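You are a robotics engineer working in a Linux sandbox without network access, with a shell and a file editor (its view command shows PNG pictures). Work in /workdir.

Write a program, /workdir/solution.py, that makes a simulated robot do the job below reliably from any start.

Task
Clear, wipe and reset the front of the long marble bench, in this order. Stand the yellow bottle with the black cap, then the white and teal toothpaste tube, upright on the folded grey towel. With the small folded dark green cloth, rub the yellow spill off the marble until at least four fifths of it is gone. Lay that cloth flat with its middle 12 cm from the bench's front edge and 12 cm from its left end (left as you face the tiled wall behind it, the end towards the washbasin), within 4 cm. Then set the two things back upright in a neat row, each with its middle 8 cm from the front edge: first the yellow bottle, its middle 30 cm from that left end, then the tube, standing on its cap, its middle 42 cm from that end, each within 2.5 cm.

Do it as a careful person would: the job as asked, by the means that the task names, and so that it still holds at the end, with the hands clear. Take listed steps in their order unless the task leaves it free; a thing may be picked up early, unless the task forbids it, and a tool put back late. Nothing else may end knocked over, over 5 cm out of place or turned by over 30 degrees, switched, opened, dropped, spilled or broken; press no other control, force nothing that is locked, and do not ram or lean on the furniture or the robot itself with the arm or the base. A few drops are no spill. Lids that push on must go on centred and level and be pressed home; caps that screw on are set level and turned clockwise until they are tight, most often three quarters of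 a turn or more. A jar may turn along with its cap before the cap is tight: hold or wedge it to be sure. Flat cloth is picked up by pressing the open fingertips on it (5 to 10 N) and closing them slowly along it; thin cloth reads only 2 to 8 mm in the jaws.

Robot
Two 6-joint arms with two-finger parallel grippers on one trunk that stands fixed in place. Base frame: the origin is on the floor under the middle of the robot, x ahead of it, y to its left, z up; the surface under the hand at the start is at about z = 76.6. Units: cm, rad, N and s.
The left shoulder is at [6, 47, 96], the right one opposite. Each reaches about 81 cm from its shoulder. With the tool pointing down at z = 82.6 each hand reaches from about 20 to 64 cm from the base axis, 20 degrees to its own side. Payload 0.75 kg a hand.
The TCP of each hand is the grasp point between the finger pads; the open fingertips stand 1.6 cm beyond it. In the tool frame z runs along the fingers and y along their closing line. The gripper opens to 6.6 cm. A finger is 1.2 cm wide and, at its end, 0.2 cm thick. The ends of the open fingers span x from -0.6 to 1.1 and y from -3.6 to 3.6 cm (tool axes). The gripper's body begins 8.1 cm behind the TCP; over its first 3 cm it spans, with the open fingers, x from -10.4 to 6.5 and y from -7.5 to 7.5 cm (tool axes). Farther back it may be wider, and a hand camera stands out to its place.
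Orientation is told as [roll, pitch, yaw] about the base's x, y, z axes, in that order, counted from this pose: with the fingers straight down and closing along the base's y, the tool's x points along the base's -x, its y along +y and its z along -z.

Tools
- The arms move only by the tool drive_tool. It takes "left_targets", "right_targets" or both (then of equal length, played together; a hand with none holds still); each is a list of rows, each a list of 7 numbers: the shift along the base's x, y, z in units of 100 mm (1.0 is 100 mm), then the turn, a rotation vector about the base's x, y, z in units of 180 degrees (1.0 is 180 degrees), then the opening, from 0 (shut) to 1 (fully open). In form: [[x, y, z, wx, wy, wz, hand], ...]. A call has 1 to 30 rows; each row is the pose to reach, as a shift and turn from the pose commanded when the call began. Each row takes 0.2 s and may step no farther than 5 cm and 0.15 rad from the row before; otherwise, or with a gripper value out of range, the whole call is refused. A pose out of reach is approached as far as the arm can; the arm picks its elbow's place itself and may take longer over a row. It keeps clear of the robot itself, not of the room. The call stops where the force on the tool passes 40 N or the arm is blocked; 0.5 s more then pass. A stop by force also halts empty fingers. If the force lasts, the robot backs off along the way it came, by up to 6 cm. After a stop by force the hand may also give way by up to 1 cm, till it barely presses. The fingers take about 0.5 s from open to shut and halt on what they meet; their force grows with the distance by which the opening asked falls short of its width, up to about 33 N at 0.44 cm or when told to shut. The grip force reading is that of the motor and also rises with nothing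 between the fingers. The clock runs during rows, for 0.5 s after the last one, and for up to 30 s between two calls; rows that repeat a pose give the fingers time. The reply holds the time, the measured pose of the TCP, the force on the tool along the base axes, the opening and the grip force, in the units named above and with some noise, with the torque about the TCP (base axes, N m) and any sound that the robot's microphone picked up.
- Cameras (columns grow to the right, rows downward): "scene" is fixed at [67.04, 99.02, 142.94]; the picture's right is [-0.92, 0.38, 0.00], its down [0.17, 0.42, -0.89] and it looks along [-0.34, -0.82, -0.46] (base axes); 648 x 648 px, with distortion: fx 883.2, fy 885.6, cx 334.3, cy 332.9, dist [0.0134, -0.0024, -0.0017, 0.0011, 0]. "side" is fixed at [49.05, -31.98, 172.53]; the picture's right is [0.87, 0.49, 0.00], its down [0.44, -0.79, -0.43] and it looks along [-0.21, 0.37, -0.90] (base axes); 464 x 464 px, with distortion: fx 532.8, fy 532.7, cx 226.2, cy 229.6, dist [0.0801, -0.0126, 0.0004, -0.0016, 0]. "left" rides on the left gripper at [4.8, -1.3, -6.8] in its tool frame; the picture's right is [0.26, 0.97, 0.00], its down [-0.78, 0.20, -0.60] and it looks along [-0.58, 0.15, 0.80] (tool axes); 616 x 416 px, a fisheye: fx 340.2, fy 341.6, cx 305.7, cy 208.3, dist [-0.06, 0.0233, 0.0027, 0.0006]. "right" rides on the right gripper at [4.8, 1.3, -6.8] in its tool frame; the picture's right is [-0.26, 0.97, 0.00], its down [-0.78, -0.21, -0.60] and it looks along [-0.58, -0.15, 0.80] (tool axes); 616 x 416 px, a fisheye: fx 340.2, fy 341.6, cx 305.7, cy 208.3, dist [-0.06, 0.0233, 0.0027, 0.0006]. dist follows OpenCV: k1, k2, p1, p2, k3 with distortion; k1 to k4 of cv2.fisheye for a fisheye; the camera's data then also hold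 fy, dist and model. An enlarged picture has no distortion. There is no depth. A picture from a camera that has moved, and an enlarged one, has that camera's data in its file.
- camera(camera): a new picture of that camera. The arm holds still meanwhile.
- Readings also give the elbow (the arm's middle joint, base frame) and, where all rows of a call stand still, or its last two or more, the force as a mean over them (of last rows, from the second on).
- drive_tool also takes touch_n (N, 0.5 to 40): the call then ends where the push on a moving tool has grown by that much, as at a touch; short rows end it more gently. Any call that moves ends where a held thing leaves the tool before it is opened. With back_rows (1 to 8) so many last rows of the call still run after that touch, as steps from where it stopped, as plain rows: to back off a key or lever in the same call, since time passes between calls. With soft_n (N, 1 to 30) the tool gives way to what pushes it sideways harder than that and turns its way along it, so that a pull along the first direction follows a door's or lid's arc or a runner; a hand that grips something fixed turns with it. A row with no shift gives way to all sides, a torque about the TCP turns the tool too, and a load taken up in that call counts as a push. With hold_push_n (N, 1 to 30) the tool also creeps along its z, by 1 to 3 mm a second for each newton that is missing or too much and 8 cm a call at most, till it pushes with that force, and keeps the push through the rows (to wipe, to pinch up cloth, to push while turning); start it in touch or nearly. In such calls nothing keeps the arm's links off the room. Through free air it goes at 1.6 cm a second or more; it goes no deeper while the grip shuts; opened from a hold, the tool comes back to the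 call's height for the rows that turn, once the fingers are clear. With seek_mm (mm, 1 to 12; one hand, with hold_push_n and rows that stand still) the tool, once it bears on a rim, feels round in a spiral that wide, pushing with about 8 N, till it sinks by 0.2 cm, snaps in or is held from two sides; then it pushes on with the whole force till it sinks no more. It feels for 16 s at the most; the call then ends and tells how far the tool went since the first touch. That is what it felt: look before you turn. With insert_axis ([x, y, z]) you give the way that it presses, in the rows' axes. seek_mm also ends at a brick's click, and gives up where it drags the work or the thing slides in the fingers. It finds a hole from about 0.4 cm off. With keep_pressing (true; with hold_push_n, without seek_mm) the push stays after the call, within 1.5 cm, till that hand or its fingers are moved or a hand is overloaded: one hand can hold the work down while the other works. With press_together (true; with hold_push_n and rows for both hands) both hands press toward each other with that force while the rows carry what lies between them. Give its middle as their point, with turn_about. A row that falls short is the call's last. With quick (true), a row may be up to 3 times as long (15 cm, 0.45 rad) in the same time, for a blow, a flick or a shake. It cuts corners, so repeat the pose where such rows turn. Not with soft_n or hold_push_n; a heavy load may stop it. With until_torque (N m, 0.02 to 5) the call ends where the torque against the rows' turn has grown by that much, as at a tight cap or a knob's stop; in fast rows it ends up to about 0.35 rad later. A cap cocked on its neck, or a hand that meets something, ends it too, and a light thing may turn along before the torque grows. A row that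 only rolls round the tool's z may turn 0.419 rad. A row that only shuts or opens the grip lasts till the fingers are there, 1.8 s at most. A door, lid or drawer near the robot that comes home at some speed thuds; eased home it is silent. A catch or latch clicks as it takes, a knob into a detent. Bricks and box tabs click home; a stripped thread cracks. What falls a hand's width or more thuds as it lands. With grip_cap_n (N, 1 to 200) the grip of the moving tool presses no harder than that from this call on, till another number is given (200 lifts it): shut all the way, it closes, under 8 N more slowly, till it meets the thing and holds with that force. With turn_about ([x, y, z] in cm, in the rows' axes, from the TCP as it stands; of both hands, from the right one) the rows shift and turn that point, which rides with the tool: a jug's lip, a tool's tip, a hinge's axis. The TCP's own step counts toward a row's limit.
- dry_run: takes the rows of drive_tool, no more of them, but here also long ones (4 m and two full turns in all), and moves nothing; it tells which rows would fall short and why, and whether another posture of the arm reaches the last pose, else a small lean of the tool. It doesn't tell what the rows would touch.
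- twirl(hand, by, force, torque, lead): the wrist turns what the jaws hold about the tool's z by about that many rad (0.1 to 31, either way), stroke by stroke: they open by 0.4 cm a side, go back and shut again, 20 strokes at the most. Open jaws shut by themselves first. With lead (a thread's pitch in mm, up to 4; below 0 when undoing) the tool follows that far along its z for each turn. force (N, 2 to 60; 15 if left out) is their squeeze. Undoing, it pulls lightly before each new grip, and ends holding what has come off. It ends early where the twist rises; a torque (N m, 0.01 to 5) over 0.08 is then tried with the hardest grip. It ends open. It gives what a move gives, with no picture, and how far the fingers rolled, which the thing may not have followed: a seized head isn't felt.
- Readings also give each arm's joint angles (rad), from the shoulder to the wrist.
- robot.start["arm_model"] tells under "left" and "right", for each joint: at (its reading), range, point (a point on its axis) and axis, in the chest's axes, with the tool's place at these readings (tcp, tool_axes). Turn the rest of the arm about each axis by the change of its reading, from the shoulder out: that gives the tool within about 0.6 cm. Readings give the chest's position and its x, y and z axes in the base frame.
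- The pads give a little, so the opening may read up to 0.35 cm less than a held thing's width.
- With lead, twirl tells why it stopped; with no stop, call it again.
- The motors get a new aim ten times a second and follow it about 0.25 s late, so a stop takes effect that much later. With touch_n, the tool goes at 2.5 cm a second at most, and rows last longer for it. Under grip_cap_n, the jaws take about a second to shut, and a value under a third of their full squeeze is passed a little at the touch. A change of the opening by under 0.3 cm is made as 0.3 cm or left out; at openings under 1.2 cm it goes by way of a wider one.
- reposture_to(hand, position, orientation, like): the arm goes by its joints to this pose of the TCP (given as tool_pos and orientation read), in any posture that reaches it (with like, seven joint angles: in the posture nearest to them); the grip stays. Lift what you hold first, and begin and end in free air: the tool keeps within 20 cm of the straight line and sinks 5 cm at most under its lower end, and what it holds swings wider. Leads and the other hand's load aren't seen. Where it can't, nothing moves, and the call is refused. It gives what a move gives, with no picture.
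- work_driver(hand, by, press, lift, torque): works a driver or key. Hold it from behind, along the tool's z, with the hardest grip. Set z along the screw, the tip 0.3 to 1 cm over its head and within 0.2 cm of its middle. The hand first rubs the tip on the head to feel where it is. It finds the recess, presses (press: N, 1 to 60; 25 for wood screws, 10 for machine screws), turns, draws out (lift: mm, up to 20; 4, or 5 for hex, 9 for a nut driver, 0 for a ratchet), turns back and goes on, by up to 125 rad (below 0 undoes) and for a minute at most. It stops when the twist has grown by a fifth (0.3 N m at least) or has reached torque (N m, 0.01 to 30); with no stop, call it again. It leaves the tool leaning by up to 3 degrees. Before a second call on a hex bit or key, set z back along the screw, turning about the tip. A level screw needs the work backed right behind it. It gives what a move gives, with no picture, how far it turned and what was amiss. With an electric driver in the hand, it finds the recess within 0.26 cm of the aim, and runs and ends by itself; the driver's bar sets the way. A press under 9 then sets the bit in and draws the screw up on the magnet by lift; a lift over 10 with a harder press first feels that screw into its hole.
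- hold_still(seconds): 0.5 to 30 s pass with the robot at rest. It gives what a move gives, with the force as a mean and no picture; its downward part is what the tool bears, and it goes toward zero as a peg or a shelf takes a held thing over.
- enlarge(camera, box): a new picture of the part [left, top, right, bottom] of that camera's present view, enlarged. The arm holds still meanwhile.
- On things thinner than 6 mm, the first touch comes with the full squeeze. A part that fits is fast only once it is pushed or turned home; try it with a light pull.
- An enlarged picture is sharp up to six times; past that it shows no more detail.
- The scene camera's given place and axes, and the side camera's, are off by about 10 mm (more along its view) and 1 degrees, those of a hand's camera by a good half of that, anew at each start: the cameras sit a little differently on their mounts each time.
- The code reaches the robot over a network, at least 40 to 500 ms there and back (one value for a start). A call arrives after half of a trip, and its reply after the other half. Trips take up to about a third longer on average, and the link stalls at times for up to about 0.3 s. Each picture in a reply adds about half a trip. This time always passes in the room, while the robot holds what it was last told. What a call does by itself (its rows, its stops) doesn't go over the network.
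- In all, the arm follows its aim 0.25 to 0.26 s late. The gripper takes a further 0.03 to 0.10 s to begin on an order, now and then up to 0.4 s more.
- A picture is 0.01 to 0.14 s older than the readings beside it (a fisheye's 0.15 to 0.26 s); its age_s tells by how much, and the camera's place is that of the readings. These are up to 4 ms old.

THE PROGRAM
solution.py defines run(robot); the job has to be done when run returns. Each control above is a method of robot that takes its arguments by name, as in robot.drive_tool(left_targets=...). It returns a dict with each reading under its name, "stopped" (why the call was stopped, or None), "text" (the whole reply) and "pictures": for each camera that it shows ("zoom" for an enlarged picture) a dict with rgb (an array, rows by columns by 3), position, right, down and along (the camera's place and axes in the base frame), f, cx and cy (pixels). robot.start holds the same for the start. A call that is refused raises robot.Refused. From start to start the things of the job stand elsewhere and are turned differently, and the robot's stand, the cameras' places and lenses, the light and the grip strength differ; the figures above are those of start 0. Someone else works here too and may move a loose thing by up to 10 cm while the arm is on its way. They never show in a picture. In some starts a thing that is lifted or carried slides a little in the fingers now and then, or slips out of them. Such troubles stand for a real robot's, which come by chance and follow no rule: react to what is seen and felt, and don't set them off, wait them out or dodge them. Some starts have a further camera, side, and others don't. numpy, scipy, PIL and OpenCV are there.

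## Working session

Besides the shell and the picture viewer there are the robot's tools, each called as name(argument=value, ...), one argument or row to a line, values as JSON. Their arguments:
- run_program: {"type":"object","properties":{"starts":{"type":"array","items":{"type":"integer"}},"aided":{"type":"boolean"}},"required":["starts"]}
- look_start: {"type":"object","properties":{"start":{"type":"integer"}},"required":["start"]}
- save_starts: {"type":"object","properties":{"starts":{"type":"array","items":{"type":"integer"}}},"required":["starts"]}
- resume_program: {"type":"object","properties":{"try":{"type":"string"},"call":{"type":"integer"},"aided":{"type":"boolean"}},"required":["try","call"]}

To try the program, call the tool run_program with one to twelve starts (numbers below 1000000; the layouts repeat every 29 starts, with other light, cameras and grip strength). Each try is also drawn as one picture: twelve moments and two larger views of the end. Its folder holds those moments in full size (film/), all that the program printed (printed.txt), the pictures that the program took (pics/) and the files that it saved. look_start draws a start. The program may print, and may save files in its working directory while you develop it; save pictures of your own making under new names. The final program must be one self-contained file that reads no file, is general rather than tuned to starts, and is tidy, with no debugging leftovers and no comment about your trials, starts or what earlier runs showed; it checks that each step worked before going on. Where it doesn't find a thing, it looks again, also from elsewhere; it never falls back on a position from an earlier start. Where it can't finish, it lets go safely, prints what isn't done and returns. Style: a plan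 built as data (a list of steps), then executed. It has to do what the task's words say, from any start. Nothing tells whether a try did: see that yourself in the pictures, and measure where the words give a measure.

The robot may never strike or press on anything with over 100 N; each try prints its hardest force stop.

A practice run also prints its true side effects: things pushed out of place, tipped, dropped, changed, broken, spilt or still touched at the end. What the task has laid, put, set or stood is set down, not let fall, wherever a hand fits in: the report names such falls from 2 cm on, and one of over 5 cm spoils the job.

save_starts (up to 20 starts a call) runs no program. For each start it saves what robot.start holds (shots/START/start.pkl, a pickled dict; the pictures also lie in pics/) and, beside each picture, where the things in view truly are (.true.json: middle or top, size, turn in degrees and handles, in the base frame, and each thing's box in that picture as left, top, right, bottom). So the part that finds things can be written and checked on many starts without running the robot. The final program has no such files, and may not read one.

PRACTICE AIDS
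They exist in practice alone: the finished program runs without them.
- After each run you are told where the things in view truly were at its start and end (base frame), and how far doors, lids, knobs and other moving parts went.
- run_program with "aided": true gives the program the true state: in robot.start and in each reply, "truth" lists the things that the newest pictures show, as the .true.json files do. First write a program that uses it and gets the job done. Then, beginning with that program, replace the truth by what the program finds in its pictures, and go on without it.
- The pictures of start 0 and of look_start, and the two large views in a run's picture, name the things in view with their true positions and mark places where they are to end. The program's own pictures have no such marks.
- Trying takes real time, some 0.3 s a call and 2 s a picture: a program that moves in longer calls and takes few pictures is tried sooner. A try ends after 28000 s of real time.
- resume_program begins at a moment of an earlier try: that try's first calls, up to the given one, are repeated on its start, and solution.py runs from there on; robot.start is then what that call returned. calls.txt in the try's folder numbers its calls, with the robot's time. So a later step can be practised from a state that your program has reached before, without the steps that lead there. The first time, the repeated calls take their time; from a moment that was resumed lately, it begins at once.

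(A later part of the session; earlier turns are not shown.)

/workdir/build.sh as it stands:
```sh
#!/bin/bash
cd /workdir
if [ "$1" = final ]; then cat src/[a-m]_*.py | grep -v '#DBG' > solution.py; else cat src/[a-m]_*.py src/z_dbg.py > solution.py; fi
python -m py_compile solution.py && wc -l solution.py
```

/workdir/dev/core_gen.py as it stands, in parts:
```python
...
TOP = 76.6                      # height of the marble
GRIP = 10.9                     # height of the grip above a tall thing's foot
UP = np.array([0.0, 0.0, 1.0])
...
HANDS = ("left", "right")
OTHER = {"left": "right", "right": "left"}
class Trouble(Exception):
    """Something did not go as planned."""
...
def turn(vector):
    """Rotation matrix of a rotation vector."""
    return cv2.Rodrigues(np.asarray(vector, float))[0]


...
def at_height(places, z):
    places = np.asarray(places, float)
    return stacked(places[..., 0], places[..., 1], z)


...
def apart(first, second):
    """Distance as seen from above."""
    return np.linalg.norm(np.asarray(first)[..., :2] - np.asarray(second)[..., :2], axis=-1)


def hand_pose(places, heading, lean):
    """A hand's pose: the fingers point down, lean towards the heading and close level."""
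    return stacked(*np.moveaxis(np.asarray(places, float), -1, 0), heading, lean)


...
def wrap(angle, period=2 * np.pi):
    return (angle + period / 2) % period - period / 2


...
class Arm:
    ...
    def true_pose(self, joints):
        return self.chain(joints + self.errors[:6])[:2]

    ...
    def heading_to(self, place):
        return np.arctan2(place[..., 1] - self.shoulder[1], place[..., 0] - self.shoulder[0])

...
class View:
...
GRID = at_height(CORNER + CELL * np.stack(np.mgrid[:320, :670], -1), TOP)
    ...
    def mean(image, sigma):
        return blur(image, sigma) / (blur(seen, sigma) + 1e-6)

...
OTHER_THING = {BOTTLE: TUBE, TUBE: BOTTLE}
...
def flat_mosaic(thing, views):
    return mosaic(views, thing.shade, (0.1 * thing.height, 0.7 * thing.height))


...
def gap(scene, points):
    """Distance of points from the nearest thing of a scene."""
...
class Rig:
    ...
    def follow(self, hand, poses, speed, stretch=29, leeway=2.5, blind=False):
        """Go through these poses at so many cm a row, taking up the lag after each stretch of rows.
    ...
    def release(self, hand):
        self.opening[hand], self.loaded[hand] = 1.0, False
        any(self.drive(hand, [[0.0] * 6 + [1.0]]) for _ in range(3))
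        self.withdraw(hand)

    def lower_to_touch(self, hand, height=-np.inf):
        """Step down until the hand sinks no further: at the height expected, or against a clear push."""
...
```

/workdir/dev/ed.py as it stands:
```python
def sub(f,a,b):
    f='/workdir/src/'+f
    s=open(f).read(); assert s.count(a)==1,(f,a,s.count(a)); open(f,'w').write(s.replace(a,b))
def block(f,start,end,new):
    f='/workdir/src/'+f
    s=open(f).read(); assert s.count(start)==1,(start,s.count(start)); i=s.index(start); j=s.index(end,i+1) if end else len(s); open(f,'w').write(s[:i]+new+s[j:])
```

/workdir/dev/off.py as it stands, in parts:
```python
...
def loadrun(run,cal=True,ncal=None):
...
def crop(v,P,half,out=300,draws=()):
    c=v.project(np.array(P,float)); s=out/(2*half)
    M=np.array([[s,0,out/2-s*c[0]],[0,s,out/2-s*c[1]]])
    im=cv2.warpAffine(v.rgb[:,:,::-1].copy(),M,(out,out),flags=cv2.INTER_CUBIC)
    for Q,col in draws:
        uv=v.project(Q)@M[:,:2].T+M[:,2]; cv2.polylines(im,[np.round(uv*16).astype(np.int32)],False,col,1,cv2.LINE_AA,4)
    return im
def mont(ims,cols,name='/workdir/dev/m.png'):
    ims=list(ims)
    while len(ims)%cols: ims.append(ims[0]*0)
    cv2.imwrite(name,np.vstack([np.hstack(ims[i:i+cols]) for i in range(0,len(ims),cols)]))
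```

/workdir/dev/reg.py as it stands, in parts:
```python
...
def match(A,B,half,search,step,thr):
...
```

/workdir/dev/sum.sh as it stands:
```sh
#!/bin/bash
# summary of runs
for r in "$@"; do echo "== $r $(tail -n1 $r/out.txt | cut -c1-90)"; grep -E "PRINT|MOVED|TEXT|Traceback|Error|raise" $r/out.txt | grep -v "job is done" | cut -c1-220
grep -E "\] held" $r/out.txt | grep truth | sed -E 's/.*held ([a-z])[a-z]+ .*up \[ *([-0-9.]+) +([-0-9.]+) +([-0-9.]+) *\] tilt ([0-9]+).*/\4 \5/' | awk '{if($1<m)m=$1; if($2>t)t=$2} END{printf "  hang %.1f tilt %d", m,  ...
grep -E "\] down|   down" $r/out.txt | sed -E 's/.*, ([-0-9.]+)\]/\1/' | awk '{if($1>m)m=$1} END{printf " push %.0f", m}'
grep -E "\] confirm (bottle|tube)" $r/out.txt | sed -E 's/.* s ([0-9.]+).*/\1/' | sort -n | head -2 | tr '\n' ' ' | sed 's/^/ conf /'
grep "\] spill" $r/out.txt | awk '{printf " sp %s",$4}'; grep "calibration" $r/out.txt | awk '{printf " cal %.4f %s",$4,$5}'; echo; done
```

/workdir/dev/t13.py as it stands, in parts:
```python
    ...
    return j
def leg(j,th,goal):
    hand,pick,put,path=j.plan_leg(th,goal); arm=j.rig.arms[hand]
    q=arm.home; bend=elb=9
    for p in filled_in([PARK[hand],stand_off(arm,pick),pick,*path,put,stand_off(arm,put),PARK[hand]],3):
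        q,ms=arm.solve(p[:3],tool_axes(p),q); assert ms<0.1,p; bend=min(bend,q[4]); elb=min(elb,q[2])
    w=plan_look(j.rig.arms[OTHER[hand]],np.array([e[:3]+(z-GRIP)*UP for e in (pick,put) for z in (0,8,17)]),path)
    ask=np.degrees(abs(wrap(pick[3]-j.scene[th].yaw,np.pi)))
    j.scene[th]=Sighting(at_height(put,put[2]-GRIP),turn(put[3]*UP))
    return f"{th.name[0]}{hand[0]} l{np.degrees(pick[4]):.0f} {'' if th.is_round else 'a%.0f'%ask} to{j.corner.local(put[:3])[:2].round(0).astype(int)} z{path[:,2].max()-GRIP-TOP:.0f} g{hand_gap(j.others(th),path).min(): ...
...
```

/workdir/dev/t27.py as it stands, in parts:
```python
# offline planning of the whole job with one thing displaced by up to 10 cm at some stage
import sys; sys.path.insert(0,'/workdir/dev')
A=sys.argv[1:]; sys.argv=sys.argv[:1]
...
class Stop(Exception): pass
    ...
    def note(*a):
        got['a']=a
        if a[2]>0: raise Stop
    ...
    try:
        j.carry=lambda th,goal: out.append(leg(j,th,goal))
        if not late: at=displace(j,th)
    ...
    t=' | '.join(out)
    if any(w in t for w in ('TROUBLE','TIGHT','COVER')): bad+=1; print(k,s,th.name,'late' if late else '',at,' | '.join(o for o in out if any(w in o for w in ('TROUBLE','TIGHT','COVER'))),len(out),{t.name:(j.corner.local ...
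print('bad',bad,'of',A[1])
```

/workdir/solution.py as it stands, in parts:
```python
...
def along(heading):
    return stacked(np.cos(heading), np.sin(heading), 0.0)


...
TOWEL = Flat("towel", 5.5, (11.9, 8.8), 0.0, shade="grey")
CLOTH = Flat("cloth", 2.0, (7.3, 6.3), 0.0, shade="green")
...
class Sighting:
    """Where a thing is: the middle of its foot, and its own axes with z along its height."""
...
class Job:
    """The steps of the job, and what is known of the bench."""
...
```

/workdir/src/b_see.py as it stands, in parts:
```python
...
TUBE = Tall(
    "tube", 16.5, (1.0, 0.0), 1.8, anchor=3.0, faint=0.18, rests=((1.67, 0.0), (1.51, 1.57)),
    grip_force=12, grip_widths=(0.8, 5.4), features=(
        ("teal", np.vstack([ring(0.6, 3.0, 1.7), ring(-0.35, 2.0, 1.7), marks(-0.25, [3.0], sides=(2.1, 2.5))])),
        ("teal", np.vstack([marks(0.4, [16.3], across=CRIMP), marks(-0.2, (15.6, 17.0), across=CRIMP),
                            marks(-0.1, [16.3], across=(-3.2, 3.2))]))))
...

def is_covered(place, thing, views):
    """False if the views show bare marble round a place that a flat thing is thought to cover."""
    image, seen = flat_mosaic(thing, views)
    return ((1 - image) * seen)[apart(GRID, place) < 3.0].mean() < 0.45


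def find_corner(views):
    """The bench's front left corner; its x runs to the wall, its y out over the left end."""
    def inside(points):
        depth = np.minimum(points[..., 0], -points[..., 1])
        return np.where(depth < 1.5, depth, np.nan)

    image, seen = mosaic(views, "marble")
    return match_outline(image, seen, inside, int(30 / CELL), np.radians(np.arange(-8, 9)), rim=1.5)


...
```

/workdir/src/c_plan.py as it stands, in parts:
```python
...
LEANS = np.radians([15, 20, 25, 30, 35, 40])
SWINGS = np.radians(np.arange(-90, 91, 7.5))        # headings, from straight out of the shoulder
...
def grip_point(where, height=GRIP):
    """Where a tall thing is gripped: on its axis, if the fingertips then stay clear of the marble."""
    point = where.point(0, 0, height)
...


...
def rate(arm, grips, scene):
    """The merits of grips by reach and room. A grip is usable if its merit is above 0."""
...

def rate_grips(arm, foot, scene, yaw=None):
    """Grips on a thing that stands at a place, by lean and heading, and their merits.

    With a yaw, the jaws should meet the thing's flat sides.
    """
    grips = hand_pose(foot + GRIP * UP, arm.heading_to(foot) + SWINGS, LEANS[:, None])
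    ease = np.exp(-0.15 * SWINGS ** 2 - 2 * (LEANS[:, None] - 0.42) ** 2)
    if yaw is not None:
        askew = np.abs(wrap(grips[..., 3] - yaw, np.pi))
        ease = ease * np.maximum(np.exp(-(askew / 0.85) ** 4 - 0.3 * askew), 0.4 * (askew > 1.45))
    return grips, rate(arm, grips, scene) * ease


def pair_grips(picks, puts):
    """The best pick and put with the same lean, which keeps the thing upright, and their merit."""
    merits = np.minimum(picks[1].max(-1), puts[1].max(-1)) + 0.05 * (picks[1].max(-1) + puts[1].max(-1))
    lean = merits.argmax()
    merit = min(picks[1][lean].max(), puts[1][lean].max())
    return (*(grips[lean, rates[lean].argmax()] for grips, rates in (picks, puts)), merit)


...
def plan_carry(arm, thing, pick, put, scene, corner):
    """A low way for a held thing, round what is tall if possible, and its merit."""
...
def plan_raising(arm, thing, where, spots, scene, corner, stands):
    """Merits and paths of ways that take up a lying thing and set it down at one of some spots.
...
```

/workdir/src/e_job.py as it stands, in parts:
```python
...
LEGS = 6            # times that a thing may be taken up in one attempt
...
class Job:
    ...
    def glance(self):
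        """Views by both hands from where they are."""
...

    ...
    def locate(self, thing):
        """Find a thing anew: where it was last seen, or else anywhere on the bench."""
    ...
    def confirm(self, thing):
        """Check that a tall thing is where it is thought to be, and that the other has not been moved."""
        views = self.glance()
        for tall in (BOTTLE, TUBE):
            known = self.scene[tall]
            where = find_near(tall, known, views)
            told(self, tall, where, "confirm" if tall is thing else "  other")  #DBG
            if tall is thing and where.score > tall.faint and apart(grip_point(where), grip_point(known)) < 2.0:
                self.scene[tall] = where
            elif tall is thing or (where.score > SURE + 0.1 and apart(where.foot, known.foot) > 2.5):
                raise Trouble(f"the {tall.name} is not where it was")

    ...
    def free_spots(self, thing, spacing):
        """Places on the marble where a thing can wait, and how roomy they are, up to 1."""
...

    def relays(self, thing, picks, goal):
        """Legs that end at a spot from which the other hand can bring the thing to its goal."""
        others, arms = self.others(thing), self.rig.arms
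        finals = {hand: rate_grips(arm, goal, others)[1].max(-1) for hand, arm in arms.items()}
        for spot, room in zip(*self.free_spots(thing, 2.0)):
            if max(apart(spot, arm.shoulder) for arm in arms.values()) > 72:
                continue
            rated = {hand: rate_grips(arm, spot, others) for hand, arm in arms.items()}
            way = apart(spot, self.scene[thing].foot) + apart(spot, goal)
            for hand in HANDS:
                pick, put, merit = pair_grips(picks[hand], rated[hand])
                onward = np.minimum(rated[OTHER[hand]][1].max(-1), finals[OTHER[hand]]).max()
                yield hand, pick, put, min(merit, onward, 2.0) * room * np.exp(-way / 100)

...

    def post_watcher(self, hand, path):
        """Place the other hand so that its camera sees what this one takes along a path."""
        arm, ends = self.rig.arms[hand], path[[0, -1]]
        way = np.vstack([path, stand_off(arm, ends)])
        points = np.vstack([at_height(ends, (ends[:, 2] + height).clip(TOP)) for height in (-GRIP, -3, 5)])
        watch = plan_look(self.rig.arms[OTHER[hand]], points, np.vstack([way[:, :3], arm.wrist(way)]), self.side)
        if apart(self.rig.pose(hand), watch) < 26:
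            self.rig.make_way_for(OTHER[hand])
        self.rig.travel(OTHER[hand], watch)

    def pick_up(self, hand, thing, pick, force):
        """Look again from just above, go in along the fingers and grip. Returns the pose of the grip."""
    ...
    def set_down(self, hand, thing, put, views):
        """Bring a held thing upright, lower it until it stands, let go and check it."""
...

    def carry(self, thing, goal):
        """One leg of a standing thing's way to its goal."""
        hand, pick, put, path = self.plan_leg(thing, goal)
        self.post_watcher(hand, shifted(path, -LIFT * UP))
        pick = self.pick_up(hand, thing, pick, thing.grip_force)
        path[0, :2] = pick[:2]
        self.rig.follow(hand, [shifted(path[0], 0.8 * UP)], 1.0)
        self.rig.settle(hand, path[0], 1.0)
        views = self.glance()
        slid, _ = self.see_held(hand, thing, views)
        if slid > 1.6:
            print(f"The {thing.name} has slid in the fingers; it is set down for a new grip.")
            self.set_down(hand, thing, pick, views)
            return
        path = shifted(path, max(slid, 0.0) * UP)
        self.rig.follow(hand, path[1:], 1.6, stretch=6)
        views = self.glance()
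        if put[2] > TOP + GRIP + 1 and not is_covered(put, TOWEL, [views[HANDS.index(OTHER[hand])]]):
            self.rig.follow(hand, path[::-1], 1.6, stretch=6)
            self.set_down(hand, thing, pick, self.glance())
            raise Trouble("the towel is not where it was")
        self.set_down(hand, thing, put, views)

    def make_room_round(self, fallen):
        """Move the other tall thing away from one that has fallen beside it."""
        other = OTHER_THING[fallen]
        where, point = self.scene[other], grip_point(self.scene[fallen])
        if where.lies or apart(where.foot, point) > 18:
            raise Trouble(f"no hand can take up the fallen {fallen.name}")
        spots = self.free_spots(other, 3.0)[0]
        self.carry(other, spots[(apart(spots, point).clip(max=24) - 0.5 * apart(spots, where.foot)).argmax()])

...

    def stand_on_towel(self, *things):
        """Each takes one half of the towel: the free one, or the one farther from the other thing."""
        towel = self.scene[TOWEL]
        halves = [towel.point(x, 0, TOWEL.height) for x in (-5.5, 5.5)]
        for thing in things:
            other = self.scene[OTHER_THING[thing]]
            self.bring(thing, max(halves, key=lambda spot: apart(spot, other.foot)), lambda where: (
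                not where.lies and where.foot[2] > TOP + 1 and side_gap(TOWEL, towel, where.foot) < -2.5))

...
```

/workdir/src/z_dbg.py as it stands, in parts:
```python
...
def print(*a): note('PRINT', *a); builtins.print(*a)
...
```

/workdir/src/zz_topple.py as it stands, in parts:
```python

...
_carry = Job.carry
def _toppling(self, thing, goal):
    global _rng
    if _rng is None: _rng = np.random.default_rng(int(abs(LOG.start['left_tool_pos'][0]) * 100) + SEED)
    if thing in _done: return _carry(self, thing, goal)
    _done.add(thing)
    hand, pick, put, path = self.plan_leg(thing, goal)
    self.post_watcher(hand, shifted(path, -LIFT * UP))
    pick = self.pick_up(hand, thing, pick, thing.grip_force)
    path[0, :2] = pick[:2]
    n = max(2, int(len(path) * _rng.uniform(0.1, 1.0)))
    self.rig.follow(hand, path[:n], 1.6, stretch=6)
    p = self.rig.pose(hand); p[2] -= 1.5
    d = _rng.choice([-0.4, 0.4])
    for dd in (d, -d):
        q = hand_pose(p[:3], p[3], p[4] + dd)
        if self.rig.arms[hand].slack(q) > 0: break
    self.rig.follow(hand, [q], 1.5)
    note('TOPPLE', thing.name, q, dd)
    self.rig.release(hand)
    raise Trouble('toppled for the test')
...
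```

```bash
cd /workdir && cat > /tmp/e3.py <<'EOF'
import sys; sys.path.insert(0,'/workdir/dev')
from ed import *
block('c_plan.py','def rate_grips(','def pair_grips(','''def rate_grips(arm, foot, scene):
    """Grips on a thing that stands at a place, by lean and heading, and their merits."""
    grips = hand_pose(foot + GRIP * UP, arm.heading_to(foot) + SWINGS, LEANS[:, None])
    return grips, rate(arm, grips, scene) * np.exp(-0.15 * SWINGS ** 2 - 2 * (LEANS[:, None] - 0.42) ** 2)


def fitted(rated, thing, yaw):
    """Rated grips on a thing that is turned so: the jaws should meet its flat sides, or else its edges."""
    grips, merits = rated
    askew = np.abs(wrap(grips[..., 3] - yaw, np.pi)) * (not thing.is_round)
    return grips, merits * np.maximum(np.exp(-(askew / 0.85) ** 4 - 0.3 * askew), 0.4 * (askew > 1.45))


''')
block('e_job.py','    def relays(','    def post_watcher(','''    def relays(self, thing, picks, puts, least):
        """Legs that end at a spot from which the other hand can go on, with at least this merit."""
        others, arms = self.others(thing), self.rig.arms
        for spot, room in zip(*self.free_spots(thing, 2.0)):
            if max(apart(spot, arm.shoulder) for arm in arms.values()) > 72:
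                continue
            rated = {hand: rate_grips(arm, spot, others) for hand, arm in arms.items()}
            way = apart(spot, self.scene[thing].foot) + apart(spot, puts["left"][0][0, 0])
            for hand, (grips, merits) in rated.items():
                again = fitted(rated[OTHER[hand]], thing, grips[0, :, 3, None, None])[1]
                onward = np.minimum(again.max(-1), puts[OTHER[hand]][1].max(-1)).max(-1)
                pick, put, merit = pair_grips(picks[hand], (grips, np.minimum(merits, onward) * (onward > least)))
                yield hand, pick, put, min(merit, 2.0) * room * np.exp(-way / 100)

    def best_leg(self, thing, legs):
        """The hand, pick, put and path of the best among some legs; None if none has a way."""
        others, ways = self.others(thing), []
        for hand, pick, put, merit in sorted((leg for leg in legs if leg[3] > 0), key=lambda leg: -leg[3])[:12]:
            path, room = plan_carry(self.rig.arms[hand], thing, pick, put, others, self.corner)
            if path is not None:
                ways.append((room + 3 * np.log(merit), (hand, pick, put, path)))
        return max(ways, key=lambda way: way[0])[1] if ways else None

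    def plan_leg(self, thing, goal):
        """A leg that brings a standing thing to its goal, or to where the other hand can do that better."""
        where, others, arms = self.scene[thing], self.others(thing), self.rig.arms
        picks = {hand: fitted(rate_grips(arm, where.foot, others), thing, where.yaw) for hand, arm in arms.items()}
        puts = {hand: rate_grips(arm, goal, others) for hand, arm in arms.items()}
        direct = [(hand, *pair_grips(picks[hand], puts[hand])) for hand in HANDS]
        merit = max(leg[3] for leg in direct)
        return (self.best_leg(thing, direct * int(merit > 0.6))
                or self.best_leg(thing, self.relays(thing, picks, puts, min(2 * merit, 1.0)))
                or self.best_leg(thing, direct))

''')
sub('e_job.py','''    def carry(self, thing, goal):
        """One leg of a standing thing's way to its goal."""
        hand, pick, put, path = self.plan_leg(thing, goal)
''','''    def carry(self, thing, hand, pick, put, path):
        """One leg of a standing thing's way to its goal."""
        note("leg", thing.name, hand, pick, put)  #DBG
''')
block('e_job.py','    def make_room_round(','    def stand_on_towel(','''    def make_room_for(self, thing):
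        """Move the other tall thing aside, as it leaves no way to work on this one."""
        other = OTHER_THING[thing]
        where, spots = self.scene[other], self.free_spots(other, 3.0)[0]
        merits = apart(spots, grip_point(self.scene[thing])).clip(max=24) - np.abs(apart(spots, where.foot) - 14)
        for spot in spots[np.argsort(-merits)[:0 if where.lies else 24:4]]:
            leg = self.plan_leg(other, spot)
            if leg:
                return self.carry(other, *leg)
        raise Trouble(f"no hand can move the {thing.name}")

    def plan_raise(self, thing):
        """A way to stand a fallen thing up on free marble, or else to lay it where this can be done."""
        spots, others = self.free_spots(thing, 3.0)[0], self.others(thing)
        for stands in (True, False):
            ways = [(merit, (hand, path, stands)) for hand, arm in self.rig.arms.items()
                    for merit, path in plan_raising(arm, thing, self.scene[thing], spots, others, self.corner, stands)]
            if ways:
                return max(ways, key=lambda way: way[0])[1]
        return None

    def raise_up(self, thing, hand, path, stands):
        note("raise", hand, stands, path[0], path[-1])  #DBG
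        self.post_watcher(hand, path)
        self.pick_up(hand, thing, path[0], 1.6 * thing.grip_force)
        self.rig.follow(hand, path[1:-1], 1.4, stretch=6)
        if stands:
            self.set_down(hand, thing, path[-1], self.glance())
        else:
            self.rig.lower_to_touch(hand, path[-1, 2])
            self.rig.release(hand)
            self.locate(thing)

    def bring(self, thing, goal, is_there):
        for _ in range(LEGS):
            if is_there(self.scene[thing]):
                return
            lies = self.scene[thing].lies
            leg = self.plan_raise(thing) if lies else self.plan_leg(thing, goal)
            if leg is None:
                self.make_room_for(thing)
            elif lies:
                self.raise_up(thing, *leg)
            else:
                self.carry(thing, *leg)
        if not is_there(self.scene[thing]):
            raise Trouble(f"the {thing.name} has not come to its place")

''')
EOF
python /tmp/e3.py && ./build.sh && python - <<'EOF'
import re
s=open('/workdir/dev/t13.py').read()
s=s.replace("def leg(j,th,goal):\n    hand,pick,put,path=j.plan_leg(th,goal); arm","def leg(j,th,hand,pick,put,path):\n    arm").replace("lambda th,goal: out.append(leg(j,th,goal))","lambda *a: out.append(leg(j,*a))")
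open('/workdir/dev/t13.py','w').write(s)
for f in ('t27','t28'):
    s=open(f'/workdir/dev/{f}.py').read().replace("lambda th,goal: out.append(leg(j,th,goal))","lambda *a: out.append(leg(j,*a))"); open(f'/workdir/dev/{f}.py','w').write(s)
s=open('/workdir/src/zz_topple.py').read()
s=s.replace("def _toppling(self, thing, goal):","def _toppling(self, thing, hand, pick, put, path):").replace("_carry(self, thing, goal)","_carry(self, thing, hand, pick, put, path)").replace("    hand, pick, put, path = self.plan_leg(thing, goal)\n","")
open('/workdir/src/zz_topple.py','w').write(s)
EOF
sed -i "s/if any(w in t for w in ('TROUBLE','TIGHT','COVER')): bad+=1/if len(out)>8 or any(w in t for w in ('TROUBLE','TIGHT','COVER')): bad+=1/" dev/t27.py
(python dev/t27.py 1 72 > /tmp/a.txt 2>&1 & python dev/t27.py 3 72 > /tmp/b.txt 2>&1; wait; cut -c1-700 /tmp/a.txt /tmp/b.txt)
```

```text
1515 solution.py
bad 0 of 72
bad 0 of 72
```

```bash
cd /workdir && cat > /tmp/e4.py <<'EOF'
import sys; sys.path.insert(0,'/workdir/dev')
from ed import *
sub('e_job.py','def relays(self, thing, picks, puts, least):','def relays(self, thing, goal, picks, puts, least):')
sub('e_job.py','apart(spot, puts["left"][0][0, 0])','apart(spot, goal)')
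sub('e_job.py','self.relays(thing, picks, puts, min','self.relays(thing, goal, picks, puts, min')
EOF
python /tmp/e4.py && ./build.sh && (python dev/t13.py $(seq 0 28) > /tmp/a.txt 2>&1 & python dev/t27.py 5 160 > /tmp/b.txt 2>&1; wait; grep -v '^   ' /tmp/a.txt | sed -E 's/ (e|w)[0-9.]+//g; s/ +/ /g' | cut -c1-200; cut -c1-700 /tmp/b.txt)
```

```text
1515 solution.py
0 bl l15 to[ 7 -46] z3 g2.6 b0.66 | br l25 to[ 9 -71] z8 g5.9 b0.55 | tr l25 a2 to[ 9 -60] z8 g3.7 b0.77 | br l35 to[ 8 -30] z8 g0.9 b0.47 | tr l25 a8 to[ 8 -42] z8 g7.2 b0.63 3s 245
1 bl l25 to[ 6 -38] z3 g3.7 b0.48 | br l20 to[ 8 -70] z8 g3.5 b0.71 | tr l35 a24 to[ 12 -59] z8 g4.0 b0.79 | br l40 to[ 8 -30] z8 g3.3 b0.38 | tr l25 a8 to[ 8 -42] z8 g6.9 b0.68 3s 245
2 bl l25 to[ 7 -21] z3 g12.2 b0.45 | br l40 to[ 8 -67] z8 g2.3 b0.44 | tr l40 a4 to[ 16 -60] z8 g3.5 b0.43 | br l20 to[ 8 -30] z8 g4.1 b0.69 | tr l25 a15 to[ 8 -42] z8 g7.0 b0.54 3s 245
3 bl l25 to[ 7 -21] z3 g10.6 b0.44 | br l40 to[ 5 -57] z8 g3.1 b0.38 | tr l30 a4 to[ 16 -58] z8 g3.6 b0.96 | br l25 to[ 8 -30] z8 g4.3 b0.59 | tr l25 a0 to[ 8 -42] z8 g7.0 b0.55 2s 245
4 bl l15 to[ 7 -42] z3 g2.7 b0.67 | br l25 to[ 14 -66] z8 g3.8 b0.61 | tr l25 a20 to[ 13 -55] z8 g3.7 b0.99 | br l35 to[ 8 -30] z8 g2.6 b0.44 | tr l25 a0 to[ 8 -42] z8 g7.2 b0.63 3s 245
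5 bl l15 to[ 7 -42] z3 g3.6 b0.69 | br l20 to[ 7 -63] z8 g3.6 b0.71 | tr l30 a3 to[ 18 -60] z8 g3.7 b0.62 | br l35 to[ 8 -30] z8 g4.8 b0.42 | tr l25 a15 to[ 8 -42] z8 g7.2 b0.63 3s 245
6 br l40 to[ 11 -67] z8 g2.1 b0.53 | tr l25 a1 to[ 14 -57] z8 g3.8 b0.95 | br l20 to[ 8 -30] z8 g4.1 b0.71 | tr l25 a8 to[ 8 -42] z8 g6.9 b0.48 1s 245
7 bl l25 to[ 6 -23] z3 g10.7 b0.52 | br l40 to[ 5 -64] z8 g3.4 b0.54 | tr l30 a6 to[ 16 -61] z8 g3.7 b0.62 | br l25 to[ 8 -30] z8 g4.0 b0.59 | tr l25 a15 to[ 8 -42] z8 g6.8 b0.59 3s 245
8 bl l25 to[ 7 -21] z3 g11.0 b0.47 | br l40 to[ 12 -77] z8 g2.5 b0.44 | tr l25 a9 to[ 10 -67] z8 g4.0 b0.82 | br l20 to[ 8 -30] z8 g1.7 b0.73 | tr l25 a0 to[ 8 -42] z8 g7.0 b0.54 4s 245
9 bl l25 to[ 6 -23] z3 g10.7 b0.51 | br l40 to[ 16 -66] z8 g2.7 b0.47 | tr l25 a13 to[ 6 -60] z8 g4.3 b0.61 | br l25 to[ 8 -30] z8 g3.7 b0.84 | tr l25 a0 to[ 8 -42] z8 g6.8 b0.59 3s 245
10 br l40 to[ 12 -68] z8 g1.8 b0.26 | tr l25 a0 to[ 14 -57] z8 g3.7 b0.95 | br l20 to[ 8 -30] z8 g3.1 b0.71 | tr l25 a0 to[ 8 -42] z8 g6.9 b0.48 1s 245
11 bl l25 to[ 7 -23] z3 g9.9 b0.48 | br l35 to[ 13 -73] z8 g2.7 b0.50 | tr l25 a10 to[ 14 -62] z8 g3.7 b0.96 | br l25 to[ 8 -30] z8 g2.6 b0.60 | tr l25 a0 to[ 8 -42] z8 g7.0 b0.54 3s 245
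12 bl l15 to[ 7 -44] z3 g3.2 b0.70 | br l25 to[ 18 -69] z8 g4.2 b0.58 | tr l25 a2 to[ 8 -67] z8 g4.1 b0.59 | br l30 to[ 8 -30] z8 g3.5 b0.73 | tr l25 a0 to[ 8 -42] z8 g7.2 b0.59 3s 245
13 bl l25 to[ 7 -21] z3 g11.4 b0.44 | br l40 to[ 14 -70] z8 g2.6 b0.42 | tr l25 a9 to[ 8 -61] z8 g3.8 b0.72 | br l25 to[ 8 -30] z8 g3.0 b0.67 | tr l25 a0 to[ 8 -42] z8 g7.0 b0.54 2s 245
14 bl l25 to[ 8 -37] z3 g3.7 b0.51 | br l20 to[ 8 -62] z8 g3.5 b0.72 | tr l30 a4 to[ 19 -62] z8 g3.5 b0.88 | br l25 to[ 8 -30] z8 g5.8 b0.60 | tr l25 a8 to[ 8 -42] z8 g6.8 b0.59 2s 245
15 bl l15 to[ 7 -48] z3 g1.6 b0.66 | br l20 to[ 9 -75] z8 g8.2 b0.66 | tr l30 a17 to[ 14 -65] z8 g3.9 b0.66 | br l35 to[ 8 -30] z8 g3.6 b0.61 | tr l25 a15 to[ 8 -42] z8 g7.2 b0.63 4s 245
16 bl l25 to[ 7 -23] z3 g11.1 b0.47 | br l35 to[ 13 -72] z8 g3.6 b0.63 | tr l30 a1 to[ 8 -62] z8 g3.8 b0.52 | br l25 to[ 8 -30] z8 g3.4 b0.63 | tr l25 a0 to[ 8 -42] z8 g7.0 b0.54 3s 245
17 bl l25 to[ 6 -36] z3 g3.0 b0.45 | br l20 to[ 13 -69] z8 g2.8 b0.74 | tr l30 a1 to[ 14 -58] z8 g3.9 b0.71 | br l40 to[ 8 -30] z8 g3.3 b0.47 | tr l25 a0 to[ 8 -42] z8 g6.9 b0.68 2s 245
18 bl l25 to[ 6 -38] z3 g3.7 b0.48 | br l20 to[ 12 -67] z8 g3.5 b0.74 | tr l35 a24 to[ 16 -57] z8 g3.6 b0.79 | br l40 to[ 8 -30] z8 g4.7 b0.38 | tr l25 a8 to[ 8 -42] z8 g6.9 b0.68 2s 245
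19 bl l25 to[ 6 -25] z3 g10.4 b0.52 | br l35 to[ 18 -72] z8 g3.0 b0.45 | tr l30 a12 to[ 17 -61] z8 g4.0 b0.63 | br l25 to[ 8 -30] z8 g3.6 b0.63 | tr l25 a0 to[ 8 -42] z8 g6.8 b0.59 3s 245
20 bl l25 to[ 7 -38] z3 g3.4 b0.43 | br l15 to[ 10 -60] z8 g3.7 b0.85 | tr l35 a8 to[ 21 -57] z8 g3.7 b0.63 | br l35 to[ 8 -30] z8 g5.6 b0.44 | tr l25 a8 to[ 8 -42] z8 g7.2 b0.63 3s 245
21 bl l25 to[ 7 -23] z3 g10.8 b0.47 | br l35 to[ 9 -74] z8 g3.4 b0.53 | tr l25 a20 to[ 14 -65] z8 g4.2 b1.02 | br l20 to[ 8 -30] z8 g4.2 b0.78 | tr l25 a15 to[ 8 -42] z8 g7.0 b0.54 3s 245
22 no truth 'front of the bench'
23 bl l25 to[ 7 -23] z3 g10.9 b0.46 | br l35 to[ 16 -72] z8 g3.0 b0.43 | tr l25 a2 to[ 11 -62] z8 g4.0 b0.64 | br l25 to[ 8 -30] z8 g3.0 b0.67 | tr l25 a0 to[ 8 -42] z8 g7.0 b0.54 3s 245
24 bl l25 to[ 7 -21] z3 g10.7 b0.44 | br l40 to[ 19 -68] z8 g2.2 b0.40 | tr l25 a3 to[ 8 -66] z8 g4.6 b0.61 | br l25 to[ 8 -30] z8 g3.5 b0.78 | tr l25 a0 to[ 8 -42] z8 g7.0 b0.54 4s 245
25 bl l15 to[ 7 -46] z3 g3.4 b0.65 | br l25 to[ 7 -67] z8 g6.0 b0.55 | tr l35 a1 to[ 17 -64] z8 g3.6 b1.01 | br l35 to[ 8 -30] z8 g5.7 b0.46 | tr l25 a8 to[ 8 -42] z8 g7.2 b0.63 3s 245
26 bl l15 to[ 6 -42] z3 g3.1 b0.72 | br l25 to[ 9 -68] z8 g3.5 b0.60 | tr l35 a1 to[ 14 -58] z8 g3.9 b0.56 | br l40 to[ 8 -30] z8 g3.3 b0.47 | tr l25 a15 to[ 8 -42] z8 g6.9 b0.68 2s 245
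27 bl l25 to[ 6 -23] z3 g11.5 b0.52 | br l40 to[ 17 -69] z8 g3.6 b0.47 | tr l30 a2 to[ 14 -58] z8 g3.8 b0.60 | br l25 to[ 8 -30] z8 g2.8 b0.64 | tr l25 a0 to[ 8 -42] z8 g6.8 b0.59 2s 245
28 bl l25 to[ 7 -21] z3 g12.4 b0.44 | br l40 to[ 13 -77] z8 g2.1 b0.44 | tr l25 a9 to[ 15 -66] z8 g3.8 b0.83 | br l20 to[ 8 -30] z8 g4.2 b0.71 | tr l25 a0 to[ 8 -42] z8 g7.0 b0.54 3s 245
bad 0 of 160
```

```bash
cd /workdir && cat > src/zz_shift.py <<'EOF'

_rng = None
_count = {}
def _corrupt(self, thing, key):
    global _rng
    if _rng is None: _rng = np.random.default_rng(int(abs(LOG.start['left_tool_pos'][0]) * 100))
    if key in _count: return
    _count[key] = 1
    w = self.scene[thing]
    d = _rng.uniform(3, 10) * along(_rng.uniform(0, 7))
    if thing is TOWEL and d[0] < 0: d[0] = -d[0]
    self.scene[thing] = Sighting(w.foot + d, w.axes)
    note('CORRUPT', thing.name, d)
_sot, _sir, _strokes, _lay = Job.stand_on_towel, Job.stand_in_row, Job.strokes, Job.lay_cloth
def sot(self, *things):
    if things[-1] not in _count: _corrupt(self, things[-1], things[-1])
    elif len(things) == 1: _corrupt(self, TOWEL, TOWEL)
    _sot(self, *things)
def sir(self, *things):
    _corrupt(self, things[-1], len(things)); _sir(self, *things)
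def strokes(self):
    _corrupt(self, CLOTH, CLOTH); return _strokes(self)
Job.strokes = strokes
PLAN = [(n, {_sot: sot, _sir: sir}.get(a, a), g) for n, a, g in PLAN]
EOF
./build.sh && cat src/zz_shift.py >> solution.py
```

```text
1515 solution.py
```

run_program(
  starts=[2,7,23,27],
  aided=true,
)

```text
start 2: the program ran to its end; ended at 736 s after 380 calls; force stops 0; side effects: none; picture: runs/018_start2/film.png
truly, at the start (base frame, cm): hand wash bottle middle [37.4, 18.1, 85.0], turned -112.0 degrees; folded hand towel middle [35.2, -26.8, 79.3], turned -138.0 degrees; toothpaste tube middle [36.1, -2.7, 84.8], turned -143.0 degrees; folded cleaning cloth middle [50.3, -2.7, 77.6], turned 180.0 degrees; front of the bench top [36.0, -30.0, 76.6], turned 0.0 degrees; bottle cap middle [37.4, 18.1, 93.0], turned -112.0 degrees; bar of soap middle [58.0, 28.0, 79.0], turned -90.0 degrees; soap dish middle [58.0, 28.0, 77.8], turned -90.0 degrees
truly, at the end (base frame, cm): hand wash bottle middle [31.1, 7.8, 85.0], turned 111.0 degrees; folded hand towel middle [35.2, -26.8, 79.3], turned -138.0 degrees; toothpaste tube middle [31.0, -5.0, 84.8], turned 62.0 degrees; folded cleaning cloth middle [35.5, 24.9, 77.6], turned -162.0 degrees; front of the bench top [36.0, -30.0, 76.6], turned 0.0 degrees; bottle cap middle [31.1, 7.8, 93.0], turned 111.0 degrees
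truly, parts that move: top centre drawer slides from 0 (shut) to 420 (open) mm: 0 at the start, 0 to 0 on the way, 0 at the end; top left drawer slides from 0 (shut) to 420 (open) mm: 0 at the start, 0 to 0 on the way, 0 at the end; soap pump slides from 0 (shut) to 13 (open) mm: -0 at the start, -0 to -0 on the way, -0 at the end; spray bottle trigger turns from 0 (shut) to 20 (open) degrees: -0 at the start, -0 to -0 on the way, -0 at the end
Trying to stand the bottle on the towel: the bottle is not where it was.
Trying to stand the tube on the towel: the tube is not where it was.
Trying to rub the spill off: the cloth is not where it was.
Trying to set the bottle back: the bottle is not where it was.
Trying to set the tube back: the tube is not where it was.
The job is done.

start 7: the program ran to its end; ended at 714 s after 379 calls; force stops 0; side effects: none; picture: runs/018_start7/film.png
truly, at the start (base frame, cm): hand wash bottle middle [43.9, 18.9, 85.0], turned -131.0 degrees; folded hand towel middle [38.4, -25.4, 79.3], turned -162.0 degrees; toothpaste tube middle [43.0, -1.0, 84.8], turned 0.0 degrees; folded cleaning cloth middle [56.0, -1.0, 77.6], turned 0.0 degrees; front of the bench top [41.0, -30.0, 76.6], turned 0.0 degrees; bottle cap middle [43.9, 18.9, 93.0], turned -131.0 degrees; bar of soap middle [63.0, 28.0, 79.0], turned -90.0 degrees; soap dish middle [63.0, 28.0, 77.8], turned -90.0 degrees; top left drawer middle [50.1, 13.4, 62.8], slid to 0.0 (shut 0.0, open 42.0)
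truly, at the end (base frame, cm): hand wash bottle middle [36.0, 7.3, 85.0], turned 127.0 degrees; folded hand towel middle [38.4, -25.4, 79.3], turned -162.0 degrees; toothpaste tube middle [36.1, -5.2, 84.8], turned -122.0 degrees; folded cleaning cloth middle [40.5, 24.9, 77.6], turned 34.0 degrees; front of the bench top [41.0, -30.0, 76.6], turned 0.0 degrees; bottle cap middle [36.0, 7.3, 93.0], turned 127.0 degrees
truly, parts that move: top left drawer slides from 0 (shut) to 420 (open) mm: 0 at the start, 0 to 0 on the way, 0 at the end; top centre drawer slides from 0 (shut) to 420 (open) mm: 0 at the start, 0 to 0 on the way, 0 at the end; spray bottle trigger turns from 0 (shut) to 20 (open) degrees: -0 at the start, -0 to -0 on the way, -0 at the end; middle left drawer slides from 0 (shut) to 420 (open) mm: 0 at the start, 0 to 0 on the way, 0 at the end; soap pump slides from 0 (shut) to 13 (open) mm: -0 at the start, -0 to -0 on the way, -0 at the end
Trying to stand the bottle on the towel: the bottle is not where it was.
Trying to stand the tube on the towel: the tube is not where it was.
Trying to rub the spill off: the cloth is not where it was.
Trying to set the bottle back: the bottle is not where it was.
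Trying to set the tube back: the tube is not where it was.
The job is done.

start 23: the program ran to its end; ended at 779 s after 430 calls; force stops 0; side effects: none; picture: runs/018_start23/film.png
truly, at the start (base frame, cm): hand wash bottle middle [38.4, 18.0, 85.0], turned 128.0 degrees; folded hand towel middle [36.5, -30.1, 79.3], turned -62.0 degrees; toothpaste tube middle [36.7, -2.5, 84.8], turned 61.0 degrees; folded cleaning cloth middle [51.0, -1.0, 77.6], turned 0.0 degrees; front of the bench top [36.0, -30.0, 76.6], turned 0.0 degrees; bottle cap middle [38.4, 18.0, 93.0], turned 128.0 degrees; lid middle [60.0, -24.0, 81.4], turned -90.0 degrees; face cream jar middle [60.0, -24.0, 79.1], turned -90.0 degrees; lid of the wax tin middle [64.0, 0.0, 77.0], turned 0.0 degrees
truly, at the end (base frame, cm): hand wash bottle middle [31.3, 7.4, 85.0], turned 15.0 degrees; folded hand towel middle [36.5, -30.1, 79.3], turned -62.0 degrees; toothpaste tube middle [31.1, -4.7, 84.8], turned 60.0 degrees; folded cleaning cloth middle [35.6, 25.1, 77.6], turned 27.0 degrees; bottle cap middle [31.3, 7.4, 93.0], turned 15.0 degrees
truly, parts that move: top centre drawer slides from 0 (shut) to 420 (open) mm: 0 at the start, 0 to 0 on the way, 0 at the end; top left drawer slides from 0 (shut) to 420 (open) mm: 0 at the start, 0 to 0 on the way, 0 at the end; soap pump slides from 0 (shut) to 13 (open) mm: -0 at the start, -0 to -0 on the way, -0 at the end; spray bottle trigger turns from 0 (shut) to 20 (open) degrees: -0 at the start, -0 to -0 on the way, -0 at the end; middle left drawer slides from 0 (shut) to 420 (open) mm: 0 at the start, 0 to 0 on the way, 0 at the end
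Trying to stand the bottle on the towel: the bottle is not where it was.
Trying to stand the bottle on the towel: the towel is not where it was.
Trying to stand the tube on the towel: the tube is not where it was.
Trying to rub the spill off: the cloth is not where it was.
Trying to set the bottle back: the bottle is not where it was.
Trying to set the tube back: the tube is not where it was.
The job is done.

start 27: the program ran to its end; ended at 976 s after 498 calls; force stops 0; side effects: none; picture: runs/018_start27/film.png
truly, at the start (base frame, cm): hand wash bottle middle [43.4, 18.3, 85.0], turned -83.0 degrees; folded hand towel middle [43.5, -26.2, 79.3], turned -77.0 degrees; toothpaste tube middle [42.8, -2.3, 84.8], turned -139.0 degrees; folded cleaning cloth middle [55.8, 8.0, 77.6], turned 96.0 degrees; front of the bench top [41.0, -30.0, 76.6], turned 0.0 degrees; bottle cap middle [43.4, 18.3, 93.0], turned -83.0 degrees; bar of soap middle [63.0, 28.0, 79.0], turned -90.0 degrees; lid middle [65.0, -24.0, 81.4], turned -90.0 degrees; soap dish middle [63.0, 28.0, 77.8], turned -90.0 degrees; face cream jar middle [65.0, -24.0, 79.1], turned -90.0 degrees; lid of the wax tin middle [69.0, 0.0, 77.0], turned 0.0 degrees
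truly, at the end (base frame, cm): hand wash bottle middle [35.9, 7.5, 85.0], turned 178.0 degrees; folded hand towel middle [43.5, -26.2, 79.3], turned -77.0 degrees; toothpaste tube middle [35.9, -4.7, 84.8], turned -127.0 degrees; folded cleaning cloth middle [39.8, 24.9, 77.6], turned 125.0 degrees; front of the bench top [41.0, -30.0, 76.6], turned 0.0 degrees; bottle cap middle [35.9, 7.5, 93.0], turned 178.0 degrees
truly, parts that move: top centre drawer slides from 0 (shut) to 420 (open) mm: 0 at the start, 0 to 0 on the way, 0 at the end; top left drawer slides from 0 (shut) to 420 (open) mm: 0 at the start, 0 to 0 on the way, 0 at the end; spray bottle trigger turns from 0 (shut) to 20 (open) degrees: -0 at the start, -0 to -0 on the way, -0 at the end
Trying to stand the bottle on the towel: the bottle is not where it was.
Trying to stand the bottle on the towel: the towel is not where it was.
Trying to stand the bottle on the towel: the towel is not where it was.
Trying to stand the tube on the towel: the tube is not where it was.
Trying to rub the spill off: the cloth is not where it was.
Trying to set the bottle back: the bottle is not where it was.
Trying to set the tube back: the tube is not where it was.
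The job is done.
```

```bash
cd /workdir && grep -E "CORRUPT|PRINT|found towel|\] leg" runs/018_start27/out.txt | head -16 | cut -c1-170; dev/sum.sh runs/018_start* | grep -E "hang|MOVED|TEXT" | cut -c1-150
```

```text
[44 80s] found towel [ 43.4 -25.6  76.6] yaw 100 tilt 0 s 0.71 | truth@44 err [-0.1   0.6   0.05] yaw -77.0 tilt 0
[44 80s] CORRUPT bottle [-1.84  4.97  0.  ]
[44 80s] leg bottle left [41.53 23.25 87.5  -0.59  0.44] [34.   14.   87.5  -1.91  0.44]
[49 119s] PRINT Trying to stand the bottle on the towel: the bottle is not where it was.
[63 145s] found towel [ 43.4 -25.6  76.6] yaw 100 tilt 0 s 0.78 | truth@63 err [-0.1   0.6   0.05] yaw -77.0 tilt 0
[63 145s] CORRUPT towel [4.08 3.58 0.  ]
[63 145s] leg bottle left [43.4  18.27 87.5  -0.66  0.44] [34.   14.   87.5  -1.91  0.44]
[95 200s] leg bottle right [34.1  13.54 87.5   1.14  0.7 ] [ 48.44 -27.43  93.     0.04   0.7 ]
[143 276s] PRINT Trying to stand the bottle on the towel: the towel is not where it was.
[157 303s] found towel [ 43.4 -25.6  76.6] yaw 100 tilt 0 s 0.79 | truth@157 err [-0.1   0.6   0.05] yaw -77.0 tilt 0
[157 303s] leg bottle right [34.5  13.87 87.5   1.13  0.7 ] [ 44.36 -31.02  93.     0.     0.7 ]
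[203 383s] PRINT Trying to stand the bottle on the towel: the towel is not where it was.
[217 411s] found towel [ 43.4 -25.6  76.6] yaw 100 tilt 0 s 0.79 | truth@217 err [-0.1   0.6   0.05] yaw -77.0 tilt 0
[217 411s] leg bottle right [34.58 14.08 87.5   1.13  0.7 ] [ 44.36 -31.02  93.     0.     0.7 ]
[253 473s] CORRUPT tube [-4.4  -2.68  0.  ]
[253 473s] leg tube right [38.41 -5.   87.5   0.78  0.44] [ 42.44 -20.18  93.    -0.15   0.44]
  hang -3.0 tilt 3 push 13 conf 0.40 0.42  sp 128.3 sp 67.4 sp 63.6 sp 0.0 cal 0.0027 3705
  hang -3.4 tilt 3 push 15 conf 0.51 0.52  sp 134.9 sp 60.5 sp 54.0 sp 0.0 cal 0.0031 3694
  hang -2.8 tilt 2 push 14 conf 0.47 0.52  sp 184.3 sp 64.5 sp 64.0 sp 0.0 cal 0.0034 3835
  hang -2.8 tilt 2 push 15 conf 0.47 0.51  sp 158.1 sp 69.6 sp 67.4 sp 0.0 cal 0.0030 3905
```

```bash
cd /workdir && cat > dev/t29.py <<'EOF'
import sys,re; sys.path.insert(0,'/workdir/dev')
from off import *
from lib import *
ims=[]
for run in sys.argv[1:]:
    log,arms,views=loadrun(run); out=[]
    L=[l for l in open(run+'/out.txt')]
    for k,l in enumerate(L):
        m=re.match(r'\[(\d+) .*\] leg (\w+) (\w+) \[(.*?)\] \[(.*?)\]',l)
        if not m: continue
        put=np.array(m[5].split(),float); hand=m[3]
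        if put[2]<90: continue
        vs=[v for v in views if v.i>int(m[1]) and v.arm.hand==hand and apart(arms[hand].true_pose(v.joints)[0],put)<1.5]
        if not vs: continue
        i=vs[0].i; pair=[v for v in views if v.i in ((i-1,i) if hand=='right' else (i,i+1))]
        w=[v for v in pair if v.arm.hand!=hand]
        r=[]
        for vv in (w,[vs[0]],pair):
            image,seen=flat_mosaic(TOWEL,vv); near=apart(GRID,put)<3
            r.append('%.2f/%.2f'%(((1-image)*seen)[near].mean(),seen[near].mean()))
        out.append(f'{i} d{apart(w[0].place,put):.0f} '+' '.join(r))
        if float(r[0][:4])>0.45: ims.append(crop(w[0],at_height(put,80),90,400,[(np.array([at_height(put,77.1),at_height(put,80.4)]),(0,0,255))]))
    print(run[5:],' | '.join(out),flush=True)
if ims: mont(ims,3)
EOF
python dev/t29.py runs/018_start27 runs/018_start23 runs/017_start*
```

```text
018_start27 120 d76 0.54/1.00 0.00/0.00 0.54/1.00 | 181 d77 1.00/1.00 0.00/0.00 1.00/1.00 | 242 d81 0.01/1.00 0.00/0.00 0.01/1.00 | 290 d44 0.00/1.00 0.00/0.00 0.00/1.00 | 290 d44 0.00/1.00 0.00/0.00 0.00/1.00
018_start23 118 d82 0.59/1.00 0.00/0.00 0.59/1.00 | 176 d82 0.24/1.00 0.00/0.00 0.24/1.00 | 226 d51 0.00/1.00 0.00/0.00 0.00/1.00 | 226 d51 0.00/1.00 0.00/0.00 0.00/1.00
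017_start15 93 d59 0.14/1.00 0.00/0.01 0.14/1.00 | 127 d58 0.00/1.00 0.00/0.00 0.00/1.00
017_start17 92 d68 0.10/1.00 0.00/0.00 0.10/1.00 | 123 d49 0.00/1.00 0.05/0.05 0.03/1.00
017_start18 93 d67 0.04/1.00 0.00/0.00 0.04/1.00 | 124 d50 0.00/1.00 0.00/0.00 0.00/1.00
017_start19 95 d84 0.02/1.00 0.00/0.00 0.02/1.00 | 131 d53 0.00/1.00 0.00/0.00 0.00/1.00
017_start20 92 d59 0.01/0.93 0.00/0.00 0.01/0.93 | 123 d52 0.03/0.99 0.00/0.00 0.03/0.99
017_start21 96 d83 0.00/1.00 0.00/0.00 0.00/1.00 | 156 d57 0.00/1.00 0.00/0.00 0.00/1.00 | 156 d57 0.00/1.00 0.00/0.00 0.00/1.00
017_start22 94 d82 0.00/0.47 0.00/0.00 0.00/0.47 | 126 d57 0.00/0.92 0.00/0.00 0.00/0.92
017_start26 96 d65 0.04/1.00 0.00/0.01 0.04/1.00 | 129 d50 0.00/1.00 0.00/0.00 0.00/1.00
```

View /workdir/dev/m.png

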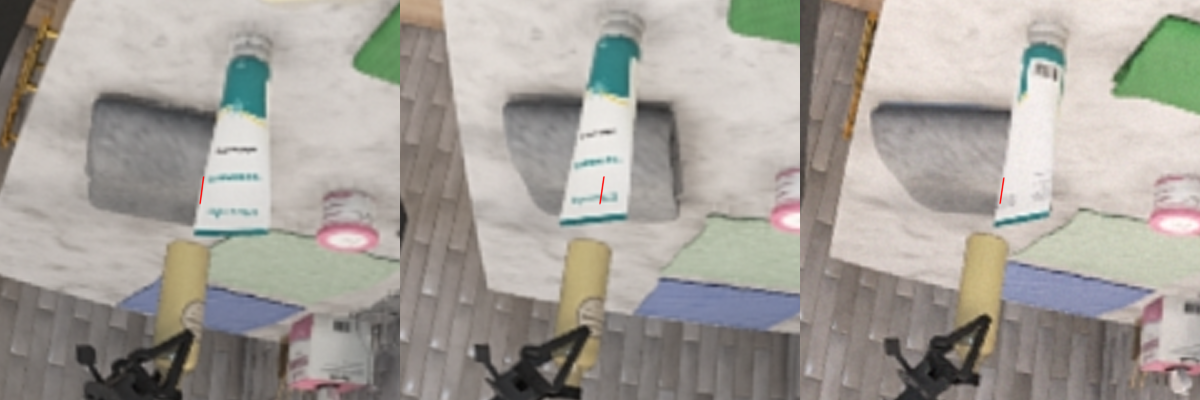

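```bash
cd /workdir && cat > /tmp/e5.py <<'EOF'
import sys; sys.path.insert(0,'/workdir/dev')
from ed import *
block('b_see.py','def is_covered(','def find_corner(','''def is_covered(place, thing, view, in_the_way):
    """False if a view shows bare marble round a place that a flat thing is thought to cover."""
    image, seen = flat_mosaic(thing, [view])
    near = apart(GRID, place) < 3.0
    lines_of_sight = np.linspace(GRID[near] + thing.height / 2 * UP, view.place, 60)
    return ((1 - image[near]) * seen[near] * (gap(in_the_way, lines_of_sight).min(0) > 1.0)).mean() < 0.45


''')
sub('e_job.py','''        views = self.glance()
        if put[2] > TOP + GRIP + 1 and not is_covered(put, TOWEL, [views[HANDS.index(OTHER[hand])]]):
''','''        views, other = self.glance(), OTHER_THING[thing]
        watching = views[HANDS.index(OTHER[hand])]
        if put[2] > TOP + GRIP + 1 and not is_covered(put, TOWEL, watching, {other: self.scene[other]}):
''')
EOF
python /tmp/e5.py && ./build.sh && python - <<'EOF'
import sys; sys.path.insert(0,'/workdir/dev')
from off import *
for run,idx,put in (('018_start27',(120,181,242),[(48.44,-27.43),(44.36,-31.02),(44.36,-31.02)]),):
    log,arms,views=loadrun('runs/'+run)
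    tube={TUBE:Sighting(np.array([42.8,-2.0,TOP]),turn(np.radians(-139)*UP))}
    for i,p in zip(idx,put):
        v=[v for v in views if v.i==i-1][0]
        print(i,v.arm.hand,[is_covered(np.array(p)+d,TOWEL,v,tube) for d in ((0,0),(-14,0),(-8,-10),(0,-10),(12,0))])
EOF
```

```text
1518 solution.py
120 left [np.True_, np.False_, np.True_, np.True_, np.False_]
181 left [np.True_, np.False_, np.True_, np.True_, np.False_]
242 left [np.True_, np.False_, np.True_, np.False_, np.True_]
```

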